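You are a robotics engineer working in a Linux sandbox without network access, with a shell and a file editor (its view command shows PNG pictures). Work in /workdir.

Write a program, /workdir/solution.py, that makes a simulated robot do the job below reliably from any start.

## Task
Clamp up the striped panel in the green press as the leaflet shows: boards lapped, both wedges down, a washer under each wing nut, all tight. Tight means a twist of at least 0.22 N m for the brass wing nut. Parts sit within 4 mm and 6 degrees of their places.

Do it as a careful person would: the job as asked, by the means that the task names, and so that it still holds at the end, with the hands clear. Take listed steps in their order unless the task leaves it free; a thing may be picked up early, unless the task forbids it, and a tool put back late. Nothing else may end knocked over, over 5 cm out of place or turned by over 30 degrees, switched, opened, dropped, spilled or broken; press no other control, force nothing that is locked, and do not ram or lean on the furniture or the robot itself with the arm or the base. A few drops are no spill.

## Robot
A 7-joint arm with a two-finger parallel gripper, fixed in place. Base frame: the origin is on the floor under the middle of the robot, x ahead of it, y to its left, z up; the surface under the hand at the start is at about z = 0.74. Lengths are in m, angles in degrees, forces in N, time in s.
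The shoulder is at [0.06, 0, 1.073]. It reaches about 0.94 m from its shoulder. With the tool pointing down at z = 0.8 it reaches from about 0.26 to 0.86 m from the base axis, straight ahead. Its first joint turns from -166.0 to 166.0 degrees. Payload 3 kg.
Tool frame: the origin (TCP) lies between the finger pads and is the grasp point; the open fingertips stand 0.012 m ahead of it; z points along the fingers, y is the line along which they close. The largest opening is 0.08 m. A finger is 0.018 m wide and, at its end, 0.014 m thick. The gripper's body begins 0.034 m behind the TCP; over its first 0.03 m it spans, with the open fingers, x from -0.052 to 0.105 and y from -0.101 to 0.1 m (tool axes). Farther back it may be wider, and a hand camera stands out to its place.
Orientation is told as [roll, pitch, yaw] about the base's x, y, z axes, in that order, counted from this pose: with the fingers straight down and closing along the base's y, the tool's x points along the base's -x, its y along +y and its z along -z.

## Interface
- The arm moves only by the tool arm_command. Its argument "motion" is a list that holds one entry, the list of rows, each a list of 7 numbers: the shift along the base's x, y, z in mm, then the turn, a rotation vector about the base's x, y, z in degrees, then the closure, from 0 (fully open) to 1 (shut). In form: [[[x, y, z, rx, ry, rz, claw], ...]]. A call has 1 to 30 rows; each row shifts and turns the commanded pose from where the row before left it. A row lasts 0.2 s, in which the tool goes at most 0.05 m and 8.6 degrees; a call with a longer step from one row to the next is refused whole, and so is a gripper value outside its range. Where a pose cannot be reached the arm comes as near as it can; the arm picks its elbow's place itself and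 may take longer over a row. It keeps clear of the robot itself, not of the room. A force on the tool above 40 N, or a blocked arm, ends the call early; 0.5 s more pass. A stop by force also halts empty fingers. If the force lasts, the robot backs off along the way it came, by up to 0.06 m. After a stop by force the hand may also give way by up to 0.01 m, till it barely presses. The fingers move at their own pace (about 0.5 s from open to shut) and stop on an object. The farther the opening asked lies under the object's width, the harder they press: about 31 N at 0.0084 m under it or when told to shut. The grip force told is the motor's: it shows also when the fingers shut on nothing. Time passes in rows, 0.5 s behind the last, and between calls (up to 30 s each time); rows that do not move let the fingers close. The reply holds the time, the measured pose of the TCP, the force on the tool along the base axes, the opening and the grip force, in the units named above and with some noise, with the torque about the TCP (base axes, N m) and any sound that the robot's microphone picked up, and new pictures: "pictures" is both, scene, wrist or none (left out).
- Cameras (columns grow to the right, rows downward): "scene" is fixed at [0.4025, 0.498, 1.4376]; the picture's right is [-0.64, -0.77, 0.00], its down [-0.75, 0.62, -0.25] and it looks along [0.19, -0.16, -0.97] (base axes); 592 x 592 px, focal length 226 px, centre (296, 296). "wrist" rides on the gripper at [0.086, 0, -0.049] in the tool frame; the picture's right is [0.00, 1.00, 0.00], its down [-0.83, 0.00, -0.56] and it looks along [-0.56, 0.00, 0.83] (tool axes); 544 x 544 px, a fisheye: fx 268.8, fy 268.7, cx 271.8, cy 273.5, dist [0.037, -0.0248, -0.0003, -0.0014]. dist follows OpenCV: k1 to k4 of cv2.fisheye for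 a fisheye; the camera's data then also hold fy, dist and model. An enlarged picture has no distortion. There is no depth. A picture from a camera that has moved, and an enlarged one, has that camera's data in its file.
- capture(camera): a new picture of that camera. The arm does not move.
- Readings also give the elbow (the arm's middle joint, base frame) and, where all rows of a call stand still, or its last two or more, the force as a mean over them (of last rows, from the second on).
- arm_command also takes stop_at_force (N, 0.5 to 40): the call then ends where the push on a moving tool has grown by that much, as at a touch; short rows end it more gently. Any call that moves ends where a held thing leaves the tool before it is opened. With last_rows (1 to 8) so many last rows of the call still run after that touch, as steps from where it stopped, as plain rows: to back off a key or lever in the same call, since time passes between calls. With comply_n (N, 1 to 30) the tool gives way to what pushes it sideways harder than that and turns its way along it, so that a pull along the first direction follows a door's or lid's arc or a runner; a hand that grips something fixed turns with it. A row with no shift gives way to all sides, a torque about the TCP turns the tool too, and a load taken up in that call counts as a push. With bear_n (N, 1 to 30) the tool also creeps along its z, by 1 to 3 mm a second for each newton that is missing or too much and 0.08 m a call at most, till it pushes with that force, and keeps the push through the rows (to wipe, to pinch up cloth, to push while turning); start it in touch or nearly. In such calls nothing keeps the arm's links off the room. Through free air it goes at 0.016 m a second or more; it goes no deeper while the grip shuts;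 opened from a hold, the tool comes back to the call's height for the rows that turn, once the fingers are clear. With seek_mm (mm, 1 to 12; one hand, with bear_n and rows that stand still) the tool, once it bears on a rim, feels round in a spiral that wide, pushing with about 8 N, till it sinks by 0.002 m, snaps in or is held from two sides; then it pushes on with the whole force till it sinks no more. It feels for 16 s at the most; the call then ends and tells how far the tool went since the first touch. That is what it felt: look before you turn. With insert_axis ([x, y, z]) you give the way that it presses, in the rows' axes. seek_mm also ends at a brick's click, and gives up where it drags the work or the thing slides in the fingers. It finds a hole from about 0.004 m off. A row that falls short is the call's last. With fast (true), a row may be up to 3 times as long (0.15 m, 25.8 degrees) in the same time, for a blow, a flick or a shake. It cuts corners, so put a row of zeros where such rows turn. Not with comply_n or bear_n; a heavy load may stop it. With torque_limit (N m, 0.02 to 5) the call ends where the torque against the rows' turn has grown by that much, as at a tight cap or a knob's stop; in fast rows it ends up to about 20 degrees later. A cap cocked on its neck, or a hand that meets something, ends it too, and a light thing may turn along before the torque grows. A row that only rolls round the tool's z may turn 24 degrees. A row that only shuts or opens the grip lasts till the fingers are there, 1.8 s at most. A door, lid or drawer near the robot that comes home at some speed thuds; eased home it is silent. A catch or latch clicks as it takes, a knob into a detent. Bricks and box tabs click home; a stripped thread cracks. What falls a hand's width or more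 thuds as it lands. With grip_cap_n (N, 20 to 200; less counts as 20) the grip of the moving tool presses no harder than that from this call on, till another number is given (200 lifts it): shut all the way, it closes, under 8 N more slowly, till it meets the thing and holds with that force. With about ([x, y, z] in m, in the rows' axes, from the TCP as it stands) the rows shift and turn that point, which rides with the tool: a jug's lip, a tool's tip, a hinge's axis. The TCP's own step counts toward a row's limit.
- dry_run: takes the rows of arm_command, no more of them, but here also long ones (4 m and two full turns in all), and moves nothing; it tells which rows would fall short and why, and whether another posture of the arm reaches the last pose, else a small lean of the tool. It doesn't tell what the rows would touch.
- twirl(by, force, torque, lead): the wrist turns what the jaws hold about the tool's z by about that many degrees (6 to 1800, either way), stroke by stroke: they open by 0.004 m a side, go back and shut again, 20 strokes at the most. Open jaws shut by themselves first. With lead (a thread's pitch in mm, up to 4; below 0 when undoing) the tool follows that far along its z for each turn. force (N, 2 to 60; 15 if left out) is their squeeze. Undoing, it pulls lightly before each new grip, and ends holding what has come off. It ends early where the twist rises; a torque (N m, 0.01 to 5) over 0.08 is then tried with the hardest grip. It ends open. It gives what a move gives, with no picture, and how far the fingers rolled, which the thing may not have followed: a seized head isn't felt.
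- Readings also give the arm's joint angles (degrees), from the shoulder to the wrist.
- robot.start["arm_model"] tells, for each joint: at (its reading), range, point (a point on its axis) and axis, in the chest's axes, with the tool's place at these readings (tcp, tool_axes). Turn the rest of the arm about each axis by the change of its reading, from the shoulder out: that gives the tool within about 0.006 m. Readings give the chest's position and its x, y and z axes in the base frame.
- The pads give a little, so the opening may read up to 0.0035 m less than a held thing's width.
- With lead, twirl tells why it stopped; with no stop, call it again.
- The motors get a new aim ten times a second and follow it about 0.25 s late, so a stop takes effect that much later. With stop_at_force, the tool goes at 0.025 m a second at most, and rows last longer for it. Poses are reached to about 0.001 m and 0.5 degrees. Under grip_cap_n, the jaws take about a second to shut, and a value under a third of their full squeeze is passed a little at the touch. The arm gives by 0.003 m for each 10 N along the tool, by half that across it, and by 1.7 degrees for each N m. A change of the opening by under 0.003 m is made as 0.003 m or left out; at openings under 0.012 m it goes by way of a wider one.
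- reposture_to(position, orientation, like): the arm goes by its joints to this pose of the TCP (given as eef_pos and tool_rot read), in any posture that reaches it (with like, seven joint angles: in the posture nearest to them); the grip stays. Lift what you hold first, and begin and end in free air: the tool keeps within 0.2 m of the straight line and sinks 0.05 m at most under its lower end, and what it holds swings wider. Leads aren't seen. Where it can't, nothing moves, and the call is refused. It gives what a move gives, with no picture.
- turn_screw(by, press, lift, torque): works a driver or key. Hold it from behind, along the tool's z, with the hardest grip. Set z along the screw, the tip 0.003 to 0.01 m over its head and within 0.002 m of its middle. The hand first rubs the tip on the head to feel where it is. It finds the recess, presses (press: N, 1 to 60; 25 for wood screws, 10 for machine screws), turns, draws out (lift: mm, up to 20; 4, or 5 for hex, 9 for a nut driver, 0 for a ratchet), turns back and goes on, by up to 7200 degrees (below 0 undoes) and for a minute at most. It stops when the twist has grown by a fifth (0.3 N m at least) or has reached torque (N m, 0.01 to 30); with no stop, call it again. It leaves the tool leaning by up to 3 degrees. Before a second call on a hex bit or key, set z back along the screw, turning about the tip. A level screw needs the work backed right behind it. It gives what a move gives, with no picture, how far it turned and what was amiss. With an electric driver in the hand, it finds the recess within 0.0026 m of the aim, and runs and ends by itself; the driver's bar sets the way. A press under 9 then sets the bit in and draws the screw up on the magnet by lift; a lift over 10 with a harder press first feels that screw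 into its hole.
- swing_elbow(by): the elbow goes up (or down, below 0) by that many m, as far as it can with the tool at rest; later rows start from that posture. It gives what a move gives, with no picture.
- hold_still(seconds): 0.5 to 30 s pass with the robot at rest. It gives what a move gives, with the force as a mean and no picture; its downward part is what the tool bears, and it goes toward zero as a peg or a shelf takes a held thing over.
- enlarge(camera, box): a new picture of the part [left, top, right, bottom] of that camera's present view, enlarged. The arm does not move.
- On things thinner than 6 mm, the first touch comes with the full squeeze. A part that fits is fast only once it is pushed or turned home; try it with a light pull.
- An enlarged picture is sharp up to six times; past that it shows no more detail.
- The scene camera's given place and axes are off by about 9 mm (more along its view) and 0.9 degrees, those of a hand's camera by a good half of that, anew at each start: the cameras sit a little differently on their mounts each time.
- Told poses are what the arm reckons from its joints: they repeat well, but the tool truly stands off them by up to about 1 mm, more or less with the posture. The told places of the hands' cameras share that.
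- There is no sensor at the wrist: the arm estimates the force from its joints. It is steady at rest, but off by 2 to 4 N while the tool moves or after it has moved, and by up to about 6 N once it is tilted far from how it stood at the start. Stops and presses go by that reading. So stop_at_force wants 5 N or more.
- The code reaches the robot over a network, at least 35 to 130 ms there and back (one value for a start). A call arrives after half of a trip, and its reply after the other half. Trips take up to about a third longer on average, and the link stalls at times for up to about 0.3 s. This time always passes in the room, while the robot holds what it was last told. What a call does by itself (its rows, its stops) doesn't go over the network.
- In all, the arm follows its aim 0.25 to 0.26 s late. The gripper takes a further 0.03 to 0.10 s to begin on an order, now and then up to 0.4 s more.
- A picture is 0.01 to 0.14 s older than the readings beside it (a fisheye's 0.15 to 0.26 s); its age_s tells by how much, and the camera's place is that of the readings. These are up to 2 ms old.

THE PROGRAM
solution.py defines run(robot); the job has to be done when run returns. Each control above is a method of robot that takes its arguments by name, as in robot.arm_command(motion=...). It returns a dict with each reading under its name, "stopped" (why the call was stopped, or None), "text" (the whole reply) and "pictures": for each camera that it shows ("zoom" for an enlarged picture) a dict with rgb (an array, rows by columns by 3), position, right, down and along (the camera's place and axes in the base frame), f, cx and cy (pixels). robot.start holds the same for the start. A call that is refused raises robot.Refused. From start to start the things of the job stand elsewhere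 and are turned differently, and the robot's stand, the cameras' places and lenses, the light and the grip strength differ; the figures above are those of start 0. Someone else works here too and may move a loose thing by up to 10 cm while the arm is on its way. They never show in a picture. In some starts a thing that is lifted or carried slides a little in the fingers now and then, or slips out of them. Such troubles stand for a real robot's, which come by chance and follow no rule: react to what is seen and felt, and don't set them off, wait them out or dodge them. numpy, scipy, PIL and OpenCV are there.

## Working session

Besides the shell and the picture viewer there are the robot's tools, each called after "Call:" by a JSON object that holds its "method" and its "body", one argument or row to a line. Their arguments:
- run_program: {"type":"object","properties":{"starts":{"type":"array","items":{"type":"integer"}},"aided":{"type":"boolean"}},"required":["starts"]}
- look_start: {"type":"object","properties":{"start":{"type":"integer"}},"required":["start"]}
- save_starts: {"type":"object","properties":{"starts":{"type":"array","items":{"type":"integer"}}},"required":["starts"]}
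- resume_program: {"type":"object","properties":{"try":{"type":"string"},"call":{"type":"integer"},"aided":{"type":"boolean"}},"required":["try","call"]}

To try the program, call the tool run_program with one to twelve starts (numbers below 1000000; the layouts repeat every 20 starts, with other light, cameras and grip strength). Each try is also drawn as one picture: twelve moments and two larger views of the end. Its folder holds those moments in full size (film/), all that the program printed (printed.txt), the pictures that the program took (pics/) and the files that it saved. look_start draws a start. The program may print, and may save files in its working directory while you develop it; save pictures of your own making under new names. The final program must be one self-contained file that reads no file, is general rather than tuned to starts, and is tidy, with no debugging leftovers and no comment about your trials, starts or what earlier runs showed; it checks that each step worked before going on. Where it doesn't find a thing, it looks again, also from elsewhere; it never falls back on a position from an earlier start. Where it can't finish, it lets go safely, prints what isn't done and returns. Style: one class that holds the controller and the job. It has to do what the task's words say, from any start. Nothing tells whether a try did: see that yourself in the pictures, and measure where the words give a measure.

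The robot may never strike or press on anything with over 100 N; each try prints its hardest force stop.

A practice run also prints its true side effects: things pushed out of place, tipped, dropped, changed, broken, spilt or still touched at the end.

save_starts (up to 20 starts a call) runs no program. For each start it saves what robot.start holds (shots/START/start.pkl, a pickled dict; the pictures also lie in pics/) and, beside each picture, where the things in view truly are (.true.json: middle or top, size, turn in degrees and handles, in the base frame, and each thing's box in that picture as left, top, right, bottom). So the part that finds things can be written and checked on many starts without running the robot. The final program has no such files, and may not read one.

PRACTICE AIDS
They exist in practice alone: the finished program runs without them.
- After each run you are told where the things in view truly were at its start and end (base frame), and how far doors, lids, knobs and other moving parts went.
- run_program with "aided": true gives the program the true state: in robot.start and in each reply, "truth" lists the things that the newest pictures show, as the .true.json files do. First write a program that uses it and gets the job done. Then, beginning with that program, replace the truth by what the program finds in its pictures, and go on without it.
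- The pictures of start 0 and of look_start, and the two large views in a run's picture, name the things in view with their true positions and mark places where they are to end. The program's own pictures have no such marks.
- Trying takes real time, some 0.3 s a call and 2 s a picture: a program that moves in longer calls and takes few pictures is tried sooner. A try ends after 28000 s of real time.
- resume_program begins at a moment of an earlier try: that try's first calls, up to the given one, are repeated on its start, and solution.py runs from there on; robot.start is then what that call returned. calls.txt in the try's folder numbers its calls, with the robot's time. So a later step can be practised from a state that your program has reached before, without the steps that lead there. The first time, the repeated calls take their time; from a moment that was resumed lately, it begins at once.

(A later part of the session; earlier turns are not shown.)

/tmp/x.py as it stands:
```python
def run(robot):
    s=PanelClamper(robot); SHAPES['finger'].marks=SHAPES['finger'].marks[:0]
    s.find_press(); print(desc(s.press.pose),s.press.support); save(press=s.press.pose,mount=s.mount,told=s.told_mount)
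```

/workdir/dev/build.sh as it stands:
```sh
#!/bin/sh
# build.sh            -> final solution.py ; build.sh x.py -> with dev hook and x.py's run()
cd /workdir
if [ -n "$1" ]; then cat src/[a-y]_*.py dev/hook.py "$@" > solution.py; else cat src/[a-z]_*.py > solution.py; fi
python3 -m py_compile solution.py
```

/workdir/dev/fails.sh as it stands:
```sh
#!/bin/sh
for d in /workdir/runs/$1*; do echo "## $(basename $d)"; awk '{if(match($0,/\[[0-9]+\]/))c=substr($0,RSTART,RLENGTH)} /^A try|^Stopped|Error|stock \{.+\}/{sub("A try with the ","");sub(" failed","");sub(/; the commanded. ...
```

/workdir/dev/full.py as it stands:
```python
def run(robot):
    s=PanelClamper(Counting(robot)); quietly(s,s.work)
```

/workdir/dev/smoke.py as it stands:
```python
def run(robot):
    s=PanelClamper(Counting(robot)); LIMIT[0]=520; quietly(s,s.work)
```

Call:
{"method": "run_program", "body": {
  "starts": [96]
}}

```text
start 96: the program ran to its end; ended at 365 s after 244 calls; force stops 0; side effects: bp board3 is still touched; picture: runs/036_start96/film.png
truly, at the start (base frame, m): walnut edge board middle [0.446, 0.492, 0.755], turned -96.0 degrees; pale lapped board middle [0.507, 0.726, 0.755], turned -87.0 degrees; walnut lapped board middle [0.235, 0.596, 0.755], turned 10.0 degrees; pale lapped board middle [0.441, 0.562, 0.755], turned -80.0 degrees; walnut lapped board middle [0.431, 0.625, 0.755], turned -80.0 degrees; pale edge board middle [0.304, 0.607, 0.755], turned 10.0 degrees; beech wedge middle [0.176, 0.462, 0.751], turned -83.0 degrees; beech wedge middle [0.28, 0.48, 0.774], turned -180.0 degrees; oak caul middle [0.443, 0.058, 0.756], turned 6.0 degrees; thick washer middle [0.485, -0.144, 0.758], turned -84.0 degrees; oak caul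 middle [0.448, 0.011, 0.756], turned 6.0 degrees; thick washer middle [0.524, -0.14, 0.758], turned -84.0 degrees; oak caul middle [0.453, -0.037, 0.756], turned 6.0 degrees; thick washer middle [0.563, -0.136, 0.758], turned -84.0 degrees; oak caul middle [0.447, -0.089, 0.756], turned -178.0 degrees; thick washer middle [0.603, -0.131, 0.758], turned -84.0 degrees
truly, at the end (base frame, m): walnut edge board middle [0.402, 0.345, 0.783], turned -80.0 degrees; pale lapped board middle [0.507, 0.726, 0.755], turned -87.0 degrees; walnut lapped board middle [0.235, 0.596, 0.755], turned 10.0 degrees; pale lapped board middle [0.412, 0.313, 0.813], turned -81.0 degrees; walnut lapped board middle [0.431, 0.625, 0.755], turned -80.0 degrees; pale edge board middle [0.304, 0.607, 0.755], turned 10.0 degrees; beech wedge middle [0.176, 0.462, 0.751], turned -83.0 degrees; beech wedge middle [0.28, 0.48, 0.774], turned -180.0 degrees; oak caul middle [0.443, 0.058, 0.756], turned 6.0 degrees; oak caul middle [0.448, 0.011, 0.756], turned 6.0 degrees; oak caul middle [0.47, 0.272, 0.768], turned 99.0 degrees; oak caul middle [0.359, 0.255, 0.768], turned -81.0 degrees; panel press middle [0.415, 0.264, 0.781], turned -81.0 degrees; lapped parts board middle [0.361, 0.581, 0.744], turned -80.0 degrees; clamped panel leaflet middle [0.706, 0.253, 0.873], turned -81.0 degrees; caul parts board middle [0.454, -0.051, 0.748], turned -84.0 degrees
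failed tries 0 | RuntimeError: watchdog | == call 244 t=365 cpu=44 real=521 end
```

```bash
cd /workdir && sh dev/build.sh dev/full.py && grep -c hook runs/036_start96/out.txt
```

```text
0
```

Call:
{"method": "run_program", "body": {
  "starts": [101,103,104,105,106,108,112,114,115,116,117,119]
}}

```text
start 101: the program ran to its end; ended at 1893 s after 1152 calls; force stops 0; side effects: none; picture: runs/037_start101/film.png
truly, at the start (base frame, m): walnut edge board middle [0.494, 0.459, 0.755], turned -85.0 degrees; pale lapped board middle [0.479, 0.651, 0.755], turned -85.0 degrees; walnut lapped board middle [0.272, 0.636, 0.755], turned 3.0 degrees; pale lapped board middle [0.489, 0.523, 0.755], turned -85.0 degrees; walnut lapped board middle [0.484, 0.587, 0.755], turned -85.0 degrees; pale edge board middle [0.351, 0.614, 0.755], turned 4.0 degrees; beech wedge middle [0.382, 0.427, 0.774], turned -24.0 degrees; beech wedge middle [0.3, 0.362, 0.752], turned -104.0 degrees; oak caul middle [0.461, 0.021, 0.756], turned 6.0 degrees; thick washer middle [0.479, -0.196, 0.758], turned -86.0 degrees; oak caul middle [0.539, -0.025, 0.756], turned 3.0 degrees; thick washer middle [0.518, -0.193, 0.758], turned -86.0 degrees; oak caul middle [0.451, -0.088, 0.756], turned 4.0 degrees; thick washer middle [0.558, -0.191, 0.758], turned -86.0 degrees; oak caul middle [0.455, -0.136, 0.756], turned 4.0 degrees; thick washer middle [0.597, -0.188, 0.758], turned -86.0 degrees
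truly, at the end (base frame, m): walnut edge board middle [0.442, 0.304, 0.783], turned -84.0 degrees; pale lapped board middle [0.445, 0.273, 0.783], turned -84.0 degrees; walnut lapped board middle [0.453, 0.18, 0.783], turned -82.0 degrees; pale lapped board middle [0.449, 0.211, 0.783], turned -84.0 degrees; walnut lapped board middle [0.448, 0.242, 0.783], turned -84.0 degrees; pale edge board middle [0.351, 0.614, 0.755], turned 4.0 degrees; beech wedge middle [0.382, 0.427, 0.774], turned -24.0 degrees; beech wedge middle [0.3, 0.362, 0.752], turned -104.0 degrees; oak caul middle [0.461, 0.021, 0.756], turned 6.0 degrees; thick washer middle [0.479, -0.196, 0.758], turned -86.0 degrees; oak caul middle [0.539, -0.025, 0.756], turned 3.0 degrees; thick washer middle [0.518, -0.193, 0.758], turned -86.0 degrees; oak caul middle [0.504, 0.226, 0.768], turned 95.0 degrees; thick washer middle [0.558, -0.191, 0.758], turned -86.0 degrees; oak caul middle [0.394, 0.216, 0.768], turned 95.0 degrees; thick washer middle [0.597, -0.188, 0.758], turned -86.0 degrees
failed tries 6 | Stopped because every try with the lapped board failed. Not done: the boards, the wedges, the upper cauls, the washers, the wing nuts. | == call 1152 t=1893 cpu=270 real=2813 end

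start 103: the program ran to its end; ended at 1692 s after 1102 calls; force stops 0; side effects: none; picture: runs/037_start103/film.png
truly, at the start (base frame, m): walnut edge board middle [0.525, 0.332, 0.755], turned -87.0 degrees; pale lapped board middle [0.505, 0.557, 0.754], turned 97.0 degrees; walnut lapped board middle [0.286, 0.435, 0.755], turned 15.0 degrees; pale lapped board middle [0.521, 0.396, 0.755], turned -87.0 degrees; walnut lapped board middle [0.517, 0.46, 0.755], turned -87.0 degrees; pale edge board middle [0.389, 0.456, 0.755], turned 3.0 degrees; beech wedge middle [0.397, 0.329, 0.774], turned -87.0 degrees; beech wedge middle [0.358, 0.316, 0.774], turned 115.0 degrees; oak caul middle [0.5, -0.11, 0.756], turned 4.0 degrees; thick washer middle [0.534, -0.314, 0.758], turned -86.0 degrees; oak caul middle [0.503, -0.158, 0.756], turned 4.0 degrees; thick washer middle [0.574, -0.311, 0.758], turned -86.0 degrees; oak caul middle [0.507, -0.205, 0.756], turned 4.0 degrees; thick washer middle [0.613, -0.308, 0.758], turned -86.0 degrees; oak caul middle [0.51, -0.253, 0.756], turned 4.0 degrees; thick washer middle [0.653, -0.305, 0.758], turned -86.0 degrees
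truly, at the end (base frame, m): walnut edge board middle [0.47, 0.202, 0.783], turned -84.0 degrees; pale lapped board middle [0.48, 0.113, 0.783], turned -84.0 degrees; walnut lapped board middle [0.476, 0.143, 0.783], turned -84.0 degrees; pale lapped board middle [0.474, 0.173, 0.783], turned -84.0 degrees; walnut lapped board middle [0.482, 0.084, 0.783], turned -84.0 degrees; pale edge board middle [0.485, 0.053, 0.783], turned -85.0 degrees; beech wedge middle [0.51, 0.025, 0.786], turned 94.0 degrees; beech wedge middle [0.466, 0.02, 0.786], turned -85.0 degrees; oak caul middle [0.423, 0.113, 0.798], turned 95.0 degrees; thick washer middle [0.548, -0.007, 0.807], turned -62.0 degrees; oak caul middle [0.423, 0.114, 0.768], turned 96.0 degrees; thick washer middle [0.436, -0.018, 0.808], turned -98.0 degrees; oak caul middle [0.535, 0.125, 0.798], turned 96.0 degrees; thick washer middle [0.522, 0.256, 0.808], turned -96.0 degrees; oak caul middle [0.535, 0.124, 0.768], turned 95.0 degrees; thick washer middle [0.411, 0.246, 0.808], turned 129.0 degrees
failed tries 0 | The panel is clamped up. | == call 1102 t=1692 cpu=90 real=4446 end

start 104: the program ran to its end; ended at 2090 s after 1354 calls; force stops 0; side effects: none; picture: runs/037_start104/film.png
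truly, at the start (base frame, m): walnut edge board middle [0.482, 0.423, 0.755], turned -83.0 degrees; pale lapped board middle [0.519, 0.643, 0.755], turned -66.0 degrees; walnut lapped board middle [0.238, 0.578, 0.755], turned 155.0 degrees; pale lapped board middle [0.474, 0.487, 0.755], turned -83.0 degrees; walnut lapped board middle [0.466, 0.55, 0.755], turned -83.0 degrees; pale edge board middle [0.338, 0.538, 0.755], turned 7.0 degrees; beech wedge middle [0.391, 0.628, 0.774], turned -60.0 degrees; beech wedge middle [0.246, 0.377, 0.774], turned -2.0 degrees; oak caul middle [0.398, -0.024, 0.756], turned 6.0 degrees; thick washer middle [0.439, -0.226, 0.758], turned -84.0 degrees; oak caul middle [0.403, -0.071, 0.756], turned 6.0 degrees; thick washer middle [0.479, -0.222, 0.758], turned -84.0 degrees; oak caul middle [0.408, -0.119, 0.756], turned 6.0 degrees; thick washer middle [0.518, -0.218, 0.758], turned -84.0 degrees; oak caul middle [0.413, -0.167, 0.756], turned 6.0 degrees; thick washer middle [0.557, -0.214, 0.758], turned -84.0 degrees
truly, at the end (base frame, m): walnut edge board middle [0.417, 0.261, 0.783], turned -87.0 degrees; pale lapped board middle [0.422, 0.172, 0.783], turned -87.0 degrees; walnut lapped board middle [0.42, 0.202, 0.783], turned -87.0 degrees; pale lapped board middle [0.419, 0.232, 0.783], turned -87.0 degrees; walnut lapped board middle [0.424, 0.142, 0.783], turned -87.0 degrees; pale edge board middle [0.424, 0.112, 0.783], turned -87.0 degrees; beech wedge middle [0.404, 0.08, 0.786], turned -87.0 degrees; beech wedge middle [0.448, 0.082, 0.786], turned -87.0 degrees; oak caul middle [0.365, 0.175, 0.798], turned 93.0 degrees; thick washer middle [0.358, 0.307, 0.808], turned -65.0 degrees; oak caul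 middle [0.364, 0.175, 0.768], turned 93.0 degrees; thick washer middle [0.484, 0.05, 0.807], turned 117.0 degrees; oak caul middle [0.477, 0.181, 0.768], turned 93.0 degrees; thick washer middle [0.47, 0.313, 0.808], turned -80.0 degrees; oak caul middle [0.477, 0.181, 0.798], turned 93.0 degrees; thick washer middle [0.372, 0.044, 0.807], turned -80.0 degrees
failed tries 1 | The panel is clamped up. | == call 1354 t=2090 cpu=168 real=4855 end

start 105: the program ran to its end; ended at 1866 s after 1234 calls; force stops 0; side effects: none; picture: runs/037_start105/film.png
truly, at the start (base frame, m): walnut edge board middle [0.56, 0.465, 0.755], turned -87.0 degrees; pale lapped board middle [0.55, 0.657, 0.755], turned -87.0 degrees; walnut lapped board middle [0.301, 0.561, 0.75], turned 3.0 degrees; pale lapped board middle [0.557, 0.529, 0.755], turned -87.0 degrees; walnut lapped board middle [0.553, 0.593, 0.755], turned -87.0 degrees; pale edge board middle [0.419, 0.564, 0.755], turned -9.0 degrees; beech wedge middle [0.446, 0.433, 0.774], turned -27.0 degrees; beech wedge middle [0.347, 0.436, 0.774], turned -154.0 degrees; oak caul middle [0.456, -0.003, 0.756], turned 1.0 degrees; thick washer middle [0.478, -0.208, 0.758], turned -89.0 degrees; oak caul middle [0.456, -0.051, 0.756], turned 1.0 degrees; thick washer middle [0.517, -0.208, 0.758], turned -89.0 degrees; oak caul middle [0.457, -0.099, 0.756], turned 1.0 degrees; thick washer middle [0.557, -0.208, 0.758], turned -89.0 degrees; oak caul middle [0.457, -0.147, 0.756], turned 1.0 degrees; thick washer middle [0.596, -0.207, 0.758], turned -89.0 degrees
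truly, at the end (base frame, m): walnut edge board middle [0.483, 0.301, 0.783], turned -92.0 degrees; pale lapped board middle [0.481, 0.211, 0.783], turned -92.0 degrees; walnut lapped board middle [0.48, 0.181, 0.783], turned -92.0 degrees; pale lapped board middle [0.482, 0.271, 0.783], turned -92.0 degrees; walnut lapped board middle [0.482, 0.241, 0.783], turned -92.0 degrees; pale edge board middle [0.479, 0.151, 0.783], turned -92.0 degrees; beech wedge middle [0.5, 0.12, 0.786], turned -92.0 degrees; beech wedge middle [0.456, 0.121, 0.786], turned 89.0 degrees; oak caul middle [0.536, 0.216, 0.798], turned -92.0 degrees; thick washer middle [0.533, 0.084, 0.808], turned -90.0 degrees; oak caul middle [0.424, 0.219, 0.798], turned -92.0 degrees; thick washer middle [0.421, 0.088, 0.808], turned 119.0 degrees; oak caul middle [0.536, 0.216, 0.768], turned 88.0 degrees; thick washer middle [0.539, 0.348, 0.808], turned -90.0 degrees; oak caul middle [0.424, 0.219, 0.768], turned 89.0 degrees; thick washer middle [0.429, 0.351, 0.808], turned -72.0 degrees
failed tries 1 | The panel is clamped up. | == call 1234 t=1866 cpu=115 real=4568 end

start 106: the program ran to its end; ended at 1805 s after 1248 calls; force stops 1, the hardest at 40 N; side effects: none; picture: runs/037_start106/film.png
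truly, at the start (base frame, m): walnut edge board middle [0.58, 0.294, 0.755], turned -97.0 degrees; pale lapped board middle [0.604, 0.485, 0.755], turned -97.0 degrees; walnut lapped board middle [0.4, 0.45, 0.755], turned -7.0 degrees; pale lapped board middle [0.588, 0.358, 0.755], turned -97.0 degrees; walnut lapped board middle [0.596, 0.421, 0.755], turned -97.0 degrees; pale edge board middle [0.456, 0.466, 0.755], turned 171.0 degrees; beech wedge middle [0.444, 0.257, 0.763], turned -95.0 degrees; beech wedge middle [0.401, 0.292, 0.774], turned -28.0 degrees; oak caul middle [0.452, -0.144, 0.756], turned -11.0 degrees; thick washer middle [0.433, -0.35, 0.758], turned -101.0 degrees; oak caul middle [0.443, -0.191, 0.756], turned -11.0 degrees; thick washer middle [0.472, -0.357, 0.758], turned -101.0 degrees; oak caul middle [0.434, -0.238, 0.756], turned -11.0 degrees; thick washer middle [0.511, -0.365, 0.758], turned -101.0 degrees; oak caul middle [0.425, -0.285, 0.756], turned -11.0 degrees; thick washer middle [0.549, -0.372, 0.758], turned -101.0 degrees
truly, at the end (base frame, m): walnut edge board middle [0.497, 0.159, 0.783], turned -98.0 degrees; pale lapped board middle [0.493, 0.129, 0.783], turned -98.0 degrees; walnut lapped board middle [0.49, 0.1, 0.783], turned -98.0 degrees; pale lapped board middle [0.485, 0.07, 0.783], turned -98.0 degrees; walnut lapped board middle [0.481, 0.041, 0.783], turned -98.0 degrees; pale edge board middle [0.477, 0.011, 0.783], turned -98.0 degrees; beech wedge middle [0.451, -0.017, 0.786], turned 81.0 degrees; beech wedge middle [0.494, -0.023, 0.786], turned -98.0 degrees; oak caul middle [0.431, 0.084, 0.798], turned -98.0 degrees; thick washer middle [0.413, -0.047, 0.807], turned -50.0 degrees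; oak caul middle [0.431, 0.084, 0.768], turned 82.0 degrees; thick washer middle [0.524, -0.062, 0.807], turned 132.0 degrees; oak caul middle [0.542, 0.069, 0.768], turned 82.0 degrees; thick washer middle [0.56, 0.199, 0.808], turned -53.0 degrees; oak caul middle [0.542, 0.069, 0.798], turned 82.0 degrees; thick washer middle [0.448, 0.215, 0.808], turned -93.0 degrees
failed tries 2 | The panel is clamped up. | == call 1248 t=1805 cpu=110 real=4619 end

start 108: the program ran to its end; ended at 1794 s after 1153 calls; force stops 0; side effects: none; picture: runs/037_start108/film.png
truly, at the start (base frame, m): walnut edge board middle [0.093, 0.694, 0.755], turned -37.0 degrees; pale lapped board middle [-0.06, 0.81, 0.755], turned -37.0 degrees; walnut lapped board middle [-0.195, 0.668, 0.755], turned -133.0 degrees; pale lapped board middle [0.042, 0.733, 0.755], turned -37.0 degrees; walnut lapped board middle [-0.009, 0.771, 0.755], turned -37.0 degrees; pale edge board middle [-0.09, 0.671, 0.755], turned 53.0 degrees; beech wedge middle [0.013, 0.594, 0.774], turned -37.0 degrees; beech wedge middle [-0.048, 0.516, 0.774], turned 155.0 degrees; oak caul middle [0.36, 0.41, 0.748], turned -131.0 degrees; thick washer middle [0.554, 0.255, 0.758], turned -38.0 degrees; oak caul middle [0.417, 0.337, 0.756], turned 52.0 degrees; thick washer middle [0.578, 0.286, 0.758], turned -38.0 degrees; oak caul middle [0.455, 0.307, 0.756], turned 52.0 degrees; thick washer middle [0.602, 0.318, 0.758], turned -38.0 degrees; oak caul middle [0.492, 0.278, 0.756], turned 52.0 degrees; thick washer middle [0.626, 0.349, 0.758], turned -38.0 degrees
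truly, at the end (base frame, m): walnut edge board middle [0.15, 0.559, 0.783], turned -38.0 degrees; pale lapped board middle [0.22, 0.504, 0.783], turned -38.0 degrees; walnut lapped board middle [0.244, 0.486, 0.783], turned -38.0 degrees; pale lapped board middle [0.173, 0.54, 0.783], turned -38.0 degrees; walnut lapped board middle [0.197, 0.522, 0.783], turned -38.0 degrees; pale edge board middle [0.268, 0.466, 0.783], turned -38.0 degrees; beech wedge middle [0.278, 0.43, 0.786], turned 142.0 degrees; beech wedge middle [0.305, 0.465, 0.786], turned -39.0 degrees; oak caul middle [0.181, 0.463, 0.798], turned -38.0 degrees; thick washer middle [0.285, 0.382, 0.807], turned 29.0 degrees; oak caul middle [0.25, 0.551, 0.768], turned 142.0 degrees; thick washer middle [0.353, 0.47, 0.808], turned -166.0 degrees; oak caul middle [0.25, 0.551, 0.798], turned 142.0 degrees; thick washer middle [0.145, 0.633, 0.808], turned -166.0 degrees; oak caul middle [0.18, 0.463, 0.768], turned 142.0 degrees; thick washer middle [0.076, 0.545, 0.808], turned 180.0 degrees
failed tries 0 | The panel is clamped up. | == call 1153 t=1794 cpu=109 real=4460 end

start 112: the program ran to its end; ended at 1762 s after 1191 calls; force stops 0; side effects: none; picture: runs/037_start112/film.png
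truly, at the start (base frame, m): walnut edge board middle [0.415, 0.607, 0.755], turned -57.0 degrees; pale lapped board middle [0.353, 0.796, 0.755], turned -65.0 degrees; walnut lapped board middle [0.158, 0.597, 0.755], turned -179.0 degrees; pale lapped board middle [0.38, 0.661, 0.755], turned -57.0 degrees; walnut lapped board middle [0.345, 0.715, 0.755], turned -57.0 degrees; pale edge board middle [0.235, 0.648, 0.755], turned 33.0 degrees; beech wedge middle [0.305, 0.541, 0.774], turned -57.0 degrees; beech wedge middle [0.253, 0.417, 0.751], turned -145.0 degrees; oak caul middle [0.594, 0.194, 0.756], turned 33.0 degrees; oak caul middle [0.62, 0.154, 0.756], turned 33.0 degrees; oak caul middle [0.646, 0.114, 0.756], turned 33.0 degrees; thick washer middle [0.789, 0.076, 0.758], turned -57.0 degrees; oak caul middle [0.673, 0.073, 0.756], turned 33.0 degrees; thick washer middle [0.822, 0.097, 0.758], turned -57.0 degrees; brass wing nut middle [0.532, -0.031, 0.751], turned -34.0 degrees; brass wing nut middle [0.624, -0.032, 0.759], turned -57.0 degrees
truly, at the end (base frame, m): walnut edge board middle [0.439, 0.45, 0.783], turned -57.0 degrees; pale lapped board middle [0.487, 0.374, 0.783], turned -57.0 degrees; walnut lapped board middle [0.504, 0.35, 0.783], turned -57.0 degrees; pale lapped board middle [0.456, 0.425, 0.783], turned -57.0 degrees; walnut lapped board middle [0.472, 0.4, 0.783], turned -57.0 degrees; pale edge board middle [0.521, 0.324, 0.783], turned -58.0 degrees; beech wedge middle [0.556, 0.31, 0.786], turned 123.0 degrees; beech wedge middle [0.519, 0.287, 0.786], turned 123.0 degrees; oak caul middle [0.437, 0.35, 0.798], turned -57.0 degrees; thick washer middle [0.509, 0.238, 0.807], turned -24.0 degrees; oak caul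 middle [0.532, 0.41, 0.768], turned 123.0 degrees; thick washer middle [0.603, 0.299, 0.808], turned -25.0 degrees; oak caul middle [0.532, 0.41, 0.798], turned 123.0 degrees; thick washer middle [0.367, 0.46, 0.808], turned -28.0 degrees; oak caul middle [0.437, 0.35, 0.768], turned 123.0 degrees; thick washer middle [0.46, 0.521, 0.808], turned 152.0 degrees
failed tries 0 | The panel is clamped up. | == call 1191 t=1762 cpu=110 real=4379 end

start 114: the program ran to its end; ended at 1744 s after 1164 calls; force stops 0; side effects: none; picture: runs/037_start114/film.png
truly, at the start (base frame, m): walnut edge board middle [0.499, 0.424, 0.755], turned -82.0 degrees; pale lapped board middle [0.473, 0.614, 0.755], turned -82.0 degrees; walnut lapped board middle [0.285, 0.528, 0.755], turned 8.0 degrees; pale lapped board middle [0.49, 0.487, 0.755], turned -82.0 degrees; walnut lapped board middle [0.482, 0.551, 0.755], turned -82.0 degrees; pale edge board middle [0.354, 0.538, 0.755], turned 8.0 degrees; beech wedge middle [0.33, 0.406, 0.774], turned 130.0 degrees; beech wedge middle [0.279, 0.415, 0.774], turned -168.0 degrees; oak caul middle [0.486, 0.0, 0.756], turned 8.0 degrees; thick washer middle [0.536, -0.201, 0.758], turned -82.0 degrees; oak caul middle [0.493, -0.047, 0.756], turned 8.0 degrees; thick washer middle [0.575, -0.195, 0.758], turned -82.0 degrees; oak caul middle [0.5, -0.095, 0.756], turned 8.0 degrees; thick washer middle [0.614, -0.19, 0.758], turned -82.0 degrees; oak caul middle [0.507, -0.142, 0.756], turned 8.0 degrees; thick washer middle [0.653, -0.184, 0.758], turned -82.0 degrees
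truly, at the end (base frame, m): walnut edge board middle [0.451, 0.28, 0.783], turned -82.0 degrees; pale lapped board middle [0.455, 0.251, 0.783], turned -82.0 degrees; walnut lapped board middle [0.459, 0.221, 0.783], turned -82.0 degrees; pale lapped board middle [0.463, 0.192, 0.783], turned -82.0 degrees; walnut lapped board middle [0.468, 0.162, 0.783], turned -82.0 degrees; pale edge board middle [0.472, 0.133, 0.783], turned -82.0 degrees; beech wedge middle [0.453, 0.099, 0.786], turned 97.0 degrees; beech wedge middle [0.497, 0.104, 0.786], turned 97.0 degrees; oak caul middle [0.406, 0.19, 0.798], turned 98.0 degrees; thick washer middle [0.425, 0.06, 0.807], turned -59.0 degrees; oak caul middle [0.517, 0.204, 0.798], turned 98.0 degrees; thick washer middle [0.499, 0.336, 0.808], turned -13.0 degrees; oak caul middle [0.518, 0.205, 0.768], turned 97.0 degrees; thick washer middle [0.535, 0.075, 0.807], turned -61.0 degrees; oak caul middle [0.407, 0.19, 0.768], turned 98.0 degrees; thick washer middle [0.389, 0.321, 0.808], turned 137.0 degrees
failed tries 0 | The panel is clamped up. | == call 1164 t=1744 cpu=97 real=4468 end

start 115: the program ran to its end; ended at 1974 s after 1345 calls; force stops 0; side effects: none; picture: runs/037_start115/film.png
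truly, at the start (base frame, m): walnut edge board middle [0.175, 0.647, 0.755], turned -52.0 degrees; pale lapped board middle [0.057, 0.798, 0.755], turned -52.0 degrees; walnut lapped board middle [-0.111, 0.67, 0.755], turned -146.0 degrees; pale lapped board middle [0.136, 0.697, 0.755], turned -52.0 degrees; walnut lapped board middle [0.096, 0.748, 0.755], turned -52.0 degrees; pale edge board middle [-0.007, 0.672, 0.755], turned 38.0 degrees; beech wedge middle [-0.003, 0.523, 0.774], turned 80.0 degrees; beech wedge middle [0.076, 0.492, 0.752], turned -53.0 degrees; oak caul middle [0.412, 0.273, 0.756], turned 37.0 degrees; thick washer middle [0.553, 0.121, 0.758], turned -53.0 degrees; oak caul middle [0.441, 0.235, 0.756], turned 37.0 degrees; thick washer middle [0.584, 0.145, 0.758], turned -53.0 degrees; oak caul middle [0.47, 0.196, 0.756], turned 37.0 degrees; thick washer middle [0.616, 0.168, 0.758], turned -53.0 degrees; oak caul middle [0.499, 0.158, 0.756], turned 37.0 degrees; thick washer middle [0.647, 0.192, 0.758], turned -53.0 degrees
truly, at the end (base frame, m): walnut edge board middle [0.231, 0.51, 0.783], turned -53.0 degrees; pale lapped board middle [0.287, 0.44, 0.783], turned -53.0 degrees; walnut lapped board middle [0.305, 0.416, 0.783], turned -53.0 degrees; pale lapped board middle [0.25, 0.487, 0.783], turned -53.0 degrees; walnut lapped board middle [0.268, 0.463, 0.783], turned -53.0 degrees; pale edge board middle [0.323, 0.392, 0.783], turned -53.0 degrees; beech wedge middle [0.358, 0.381, 0.786], turned -52.0 degrees; beech wedge middle [0.324, 0.354, 0.786], turned 127.0 degrees; oak caul middle [0.237, 0.411, 0.798], turned 127.0 degrees; thick washer middle [0.157, 0.515, 0.808], turned -30.0 degrees; oak caul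 middle [0.237, 0.411, 0.768], turned 128.0 degrees; thick washer middle [0.318, 0.306, 0.808], turned -13.0 degrees; oak caul middle [0.327, 0.478, 0.768], turned 127.0 degrees; thick washer middle [0.246, 0.583, 0.808], turned -180.0 degrees; oak caul middle [0.326, 0.479, 0.798], turned 127.0 degrees; thick washer middle [0.407, 0.374, 0.807], turned -23.0 degrees
failed tries 7 | The panel is clamped up. | == call 1345 t=1974 cpu=115 real=4747 end

start 116: the program ran to its end; ended at 2105 s after 1396 calls; force stops 1, the hardest at 40 N; side effects: none; picture: runs/037_start116/film.png
truly, at the start (base frame, m): walnut edge board middle [0.446, 0.492, 0.755], turned -96.0 degrees; pale lapped board middle [0.507, 0.726, 0.755], turned -87.0 degrees; walnut lapped board middle [0.235, 0.596, 0.755], turned 10.0 degrees; pale lapped board middle [0.441, 0.562, 0.755], turned -80.0 degrees; walnut lapped board middle [0.431, 0.625, 0.755], turned -80.0 degrees; pale edge board middle [0.304, 0.607, 0.755], turned 10.0 degrees; beech wedge middle [0.176, 0.462, 0.751], turned -83.0 degrees; beech wedge middle [0.28, 0.48, 0.774], turned -180.0 degrees; oak caul middle [0.443, 0.058, 0.756], turned 6.0 degrees; thick washer middle [0.485, -0.144, 0.758], turned -84.0 degrees; oak caul middle [0.448, 0.011, 0.756], turned 6.0 degrees; thick washer middle [0.524, -0.14, 0.758], turned -84.0 degrees; oak caul middle [0.453, -0.037, 0.756], turned 6.0 degrees; thick washer middle [0.563, -0.136, 0.758], turned -84.0 degrees; oak caul middle [0.447, -0.089, 0.756], turned -178.0 degrees; thick washer middle [0.603, -0.131, 0.758], turned -84.0 degrees
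truly, at the end (base frame, m): walnut edge board middle [0.402, 0.349, 0.783], turned -82.0 degrees; pale lapped board middle [0.416, 0.261, 0.783], turned -82.0 degrees; walnut lapped board middle [0.42, 0.231, 0.783], turned -82.0 degrees; pale lapped board middle [0.407, 0.32, 0.783], turned -82.0 degrees; walnut lapped board middle [0.411, 0.29, 0.783], turned -82.0 degrees; pale edge board middle [0.425, 0.202, 0.783], turned -82.0 degrees; beech wedge middle [0.407, 0.167, 0.786], turned 98.0 degrees; beech wedge middle [0.45, 0.174, 0.786], turned 98.0 degrees; oak caul middle [0.359, 0.259, 0.798], turned -82.0 degrees; thick washer middle [0.379, 0.128, 0.807], turned 132.0 degrees; oak caul middle [0.359, 0.259, 0.768], turned 98.0 degrees; thick washer middle [0.489, 0.144, 0.807], turned -75.0 degrees; oak caul middle [0.47, 0.276, 0.768], turned 98.0 degrees; thick washer middle [0.451, 0.405, 0.808], turned -73.0 degrees; oak caul middle [0.47, 0.275, 0.798], turned -82.0 degrees; thick washer middle [0.34, 0.39, 0.808], turned -60.0 degrees
failed tries 0 |    [1396] extra: {'hardest press of base, trunk or arm so far': '31 N'} | == call 1396 t=2105 cpu=143 real=5300 end

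start 117: the program ran to its end; ended at 1737 s after 1201 calls; force stops 0; side effects: none; picture: runs/037_start117/film.png
truly, at the start (base frame, m): walnut edge board middle [0.59, -0.039, 0.755], turned -138.0 degrees; pale lapped board middle [0.849, 0.019, 0.755], turned -162.0 degrees; walnut lapped board middle [0.581, 0.158, 0.755], turned -44.0 degrees; pale lapped board middle [0.675, -0.029, 0.755], turned -134.0 degrees; walnut lapped board middle [0.72, 0.016, 0.755], turned -134.0 degrees; pale edge board middle [0.631, 0.109, 0.755], turned -44.0 degrees; beech wedge middle [0.521, 0.061, 0.774], turned -94.0 degrees; beech wedge middle [0.41, 0.057, 0.752], turned 26.0 degrees; oak caul middle [0.254, -0.316, 0.756], turned -43.0 degrees; thick washer middle [0.127, -0.48, 0.758], turned -133.0 degrees; oak caul middle [0.221, -0.351, 0.756], turned -43.0 degrees; thick washer middle [0.156, -0.507, 0.758], turned -133.0 degrees; oak caul middle [0.188, -0.386, 0.756], turned -43.0 degrees; thick washer middle [0.185, -0.534, 0.758], turned -133.0 degrees; oak caul middle [0.155, -0.421, 0.756], turned -43.0 degrees; thick washer middle [0.214, -0.561, 0.758], turned -133.0 degrees
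truly, at the end (base frame, m): walnut edge board middle [0.481, -0.134, 0.783], turned -135.0 degrees; pale lapped board middle [0.416, -0.196, 0.783], turned -135.0 degrees; walnut lapped board middle [0.438, -0.176, 0.783], turned -135.0 degrees; pale lapped board middle [0.459, -0.155, 0.783], turned -135.0 degrees; walnut lapped board middle [0.396, -0.218, 0.783], turned -135.0 degrees; pale edge board middle [0.374, -0.239, 0.783], turned -135.0 degrees; beech wedge middle [0.367, -0.276, 0.786], turned 44.0 degrees; beech wedge middle [0.337, -0.245, 0.786], turned -135.0 degrees; oak caul middle [0.382, -0.153, 0.798], turned 45.0 degrees; thick washer middle [0.367, -0.324, 0.808], turned -177.0 degrees; oak caul middle [0.461, -0.233, 0.768], turned 45.0 degrees; thick washer middle [0.288, -0.245, 0.807], turned -177.0 degrees; oak caul middle [0.381, -0.152, 0.768], turned 45.0 degrees; thick washer middle [0.476, -0.061, 0.808], turned -179.0 degrees; oak caul middle [0.46, -0.233, 0.798], turned 45.0 degrees; thick washer middle [0.554, -0.139, 0.808], turned -171.0 degrees
failed tries 1 | The panel is clamped up. | == call 1201 t=1737 cpu=99 real=4426 end

start 119: the program ran to its end; ended at 726 s after 499 calls; force stops 0; side effects: none; picture: runs/037_start119/film.png
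truly, at the start (base frame, m): walnut edge board middle [0.458, 0.429, 0.755], turned -77.0 degrees; pale lapped board middle [0.415, 0.616, 0.755], turned -77.0 degrees; walnut lapped board middle [0.236, 0.513, 0.755], turned 13.0 degrees; pale lapped board middle [0.492, 0.509, 0.755], turned -74.0 degrees; walnut lapped board middle [0.429, 0.554, 0.755], turned -77.0 degrees; pale edge board middle [0.304, 0.528, 0.755], turned 13.0 degrees; beech wedge middle [0.334, 0.341, 0.755], turned 34.0 degrees; beech wedge middle [0.411, 0.361, 0.766], turned 27.0 degrees; oak caul middle [0.441, -0.04, 0.756], turned 5.0 degrees; thick washer middle [0.479, -0.244, 0.758], turned -85.0 degrees; oak caul middle [0.445, -0.088, 0.756], turned 5.0 degrees; thick washer middle [0.518, -0.241, 0.758], turned -85.0 degrees; oak caul middle [0.449, -0.136, 0.756], turned 5.0 degrees; thick washer middle [0.557, -0.237, 0.758], turned -85.0 degrees; oak caul middle [0.453, -0.184, 0.756], turned 5.0 degrees; thick washer middle [0.597, -0.234, 0.758], turned -85.0 degrees
truly, at the end (base frame, m): walnut edge board middle [0.41, 0.249, 0.783], turned -84.0 degrees; pale lapped board middle [0.414, 0.219, 0.783], turned -84.0 degrees; walnut lapped board middle [0.417, 0.189, 0.783], turned -84.0 degrees; pale lapped board middle [0.421, 0.16, 0.783], turned -84.0 degrees; walnut lapped board middle [0.423, 0.13, 0.783], turned -84.0 degrees; pale edge board middle [0.427, 0.1, 0.783], turned -84.0 degrees; beech wedge middle [0.334, 0.341, 0.755], turned 34.0 degrees; beech wedge middle [0.452, 0.072, 0.786], turned -84.0 degrees; oak caul middle [0.441, -0.04, 0.756], turned 5.0 degrees; thick washer middle [0.479, -0.244, 0.758], turned -85.0 degrees; oak caul middle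 [0.363, 0.16, 0.768], turned 96.0 degrees; thick washer middle [0.518, -0.241, 0.758], turned -85.0 degrees; oak caul middle [0.449, -0.136, 0.756], turned 5.0 degrees; thick washer middle [0.557, -0.237, 0.758], turned -85.0 degrees; oak caul middle [0.475, 0.172, 0.768], turned 96.0 degrees; thick washer middle [0.597, -0.234, 0.758], turned -85.0 degrees
failed tries 6 | Stopped because every try with the wedge failed. Not done: the wedges, the upper cauls, the washers, the wing nuts. | == call 499 t=726 cpu=75 real=1247 end
```

```bash
cd /workdir && sh dev/fails.sh 037; wc -l src/*
```

```text
## 037_start101
[348] lapped board: the lapped board does not sit in its place.
[546] lapped board: the lapped board is no longer where it was. [739] [898] [1026] [1146]
[1146] Stopped because every try with the lapped board. 
## 037_start103
## 037_start104
[144] == call 144 t=233 cpu=34 real=356 stock {'board': 3}
[706] caul: the caul is no longer where it was.
## 037_start105
[180] == call 180 t=295 cpu=42 real=458 stock {'board': 1}
[180] caul: the caul is no longer where it was.
## 037_start106
[207] first board: the first board is no longer where it was.
[932] nut: there is no way to take the nut.
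## 037_start108
## 037_start112
## 037_start114
## 037_start115
[563] washer: the washer is no longer where it was. [620] [648]
[724] nut: the nut is no longer where it was. [752] [778] [1082]
## 037_start116
[170] == call 170 t=282 cpu=48 real=443 stock {'wedge': 1}
## 037_start117
[325] lapped board: the lapped board is no longer where it was.
## 037_start119
[371] wedge: there is no way to take the wedge. [400] [423] [448] [473] [496]
[496] Stopped because every try with the wedge. 
   323 src/a_geometry.py
   233 src/b_vision.py
   184 src/c_motion.py
   328 src/d_find.py
   227 src/e_arm.py
   173 src/f_stock.py
   428 src/g_handle.py
   212 src/h_job.py
     4 src/z_run.py
  2112 total
```

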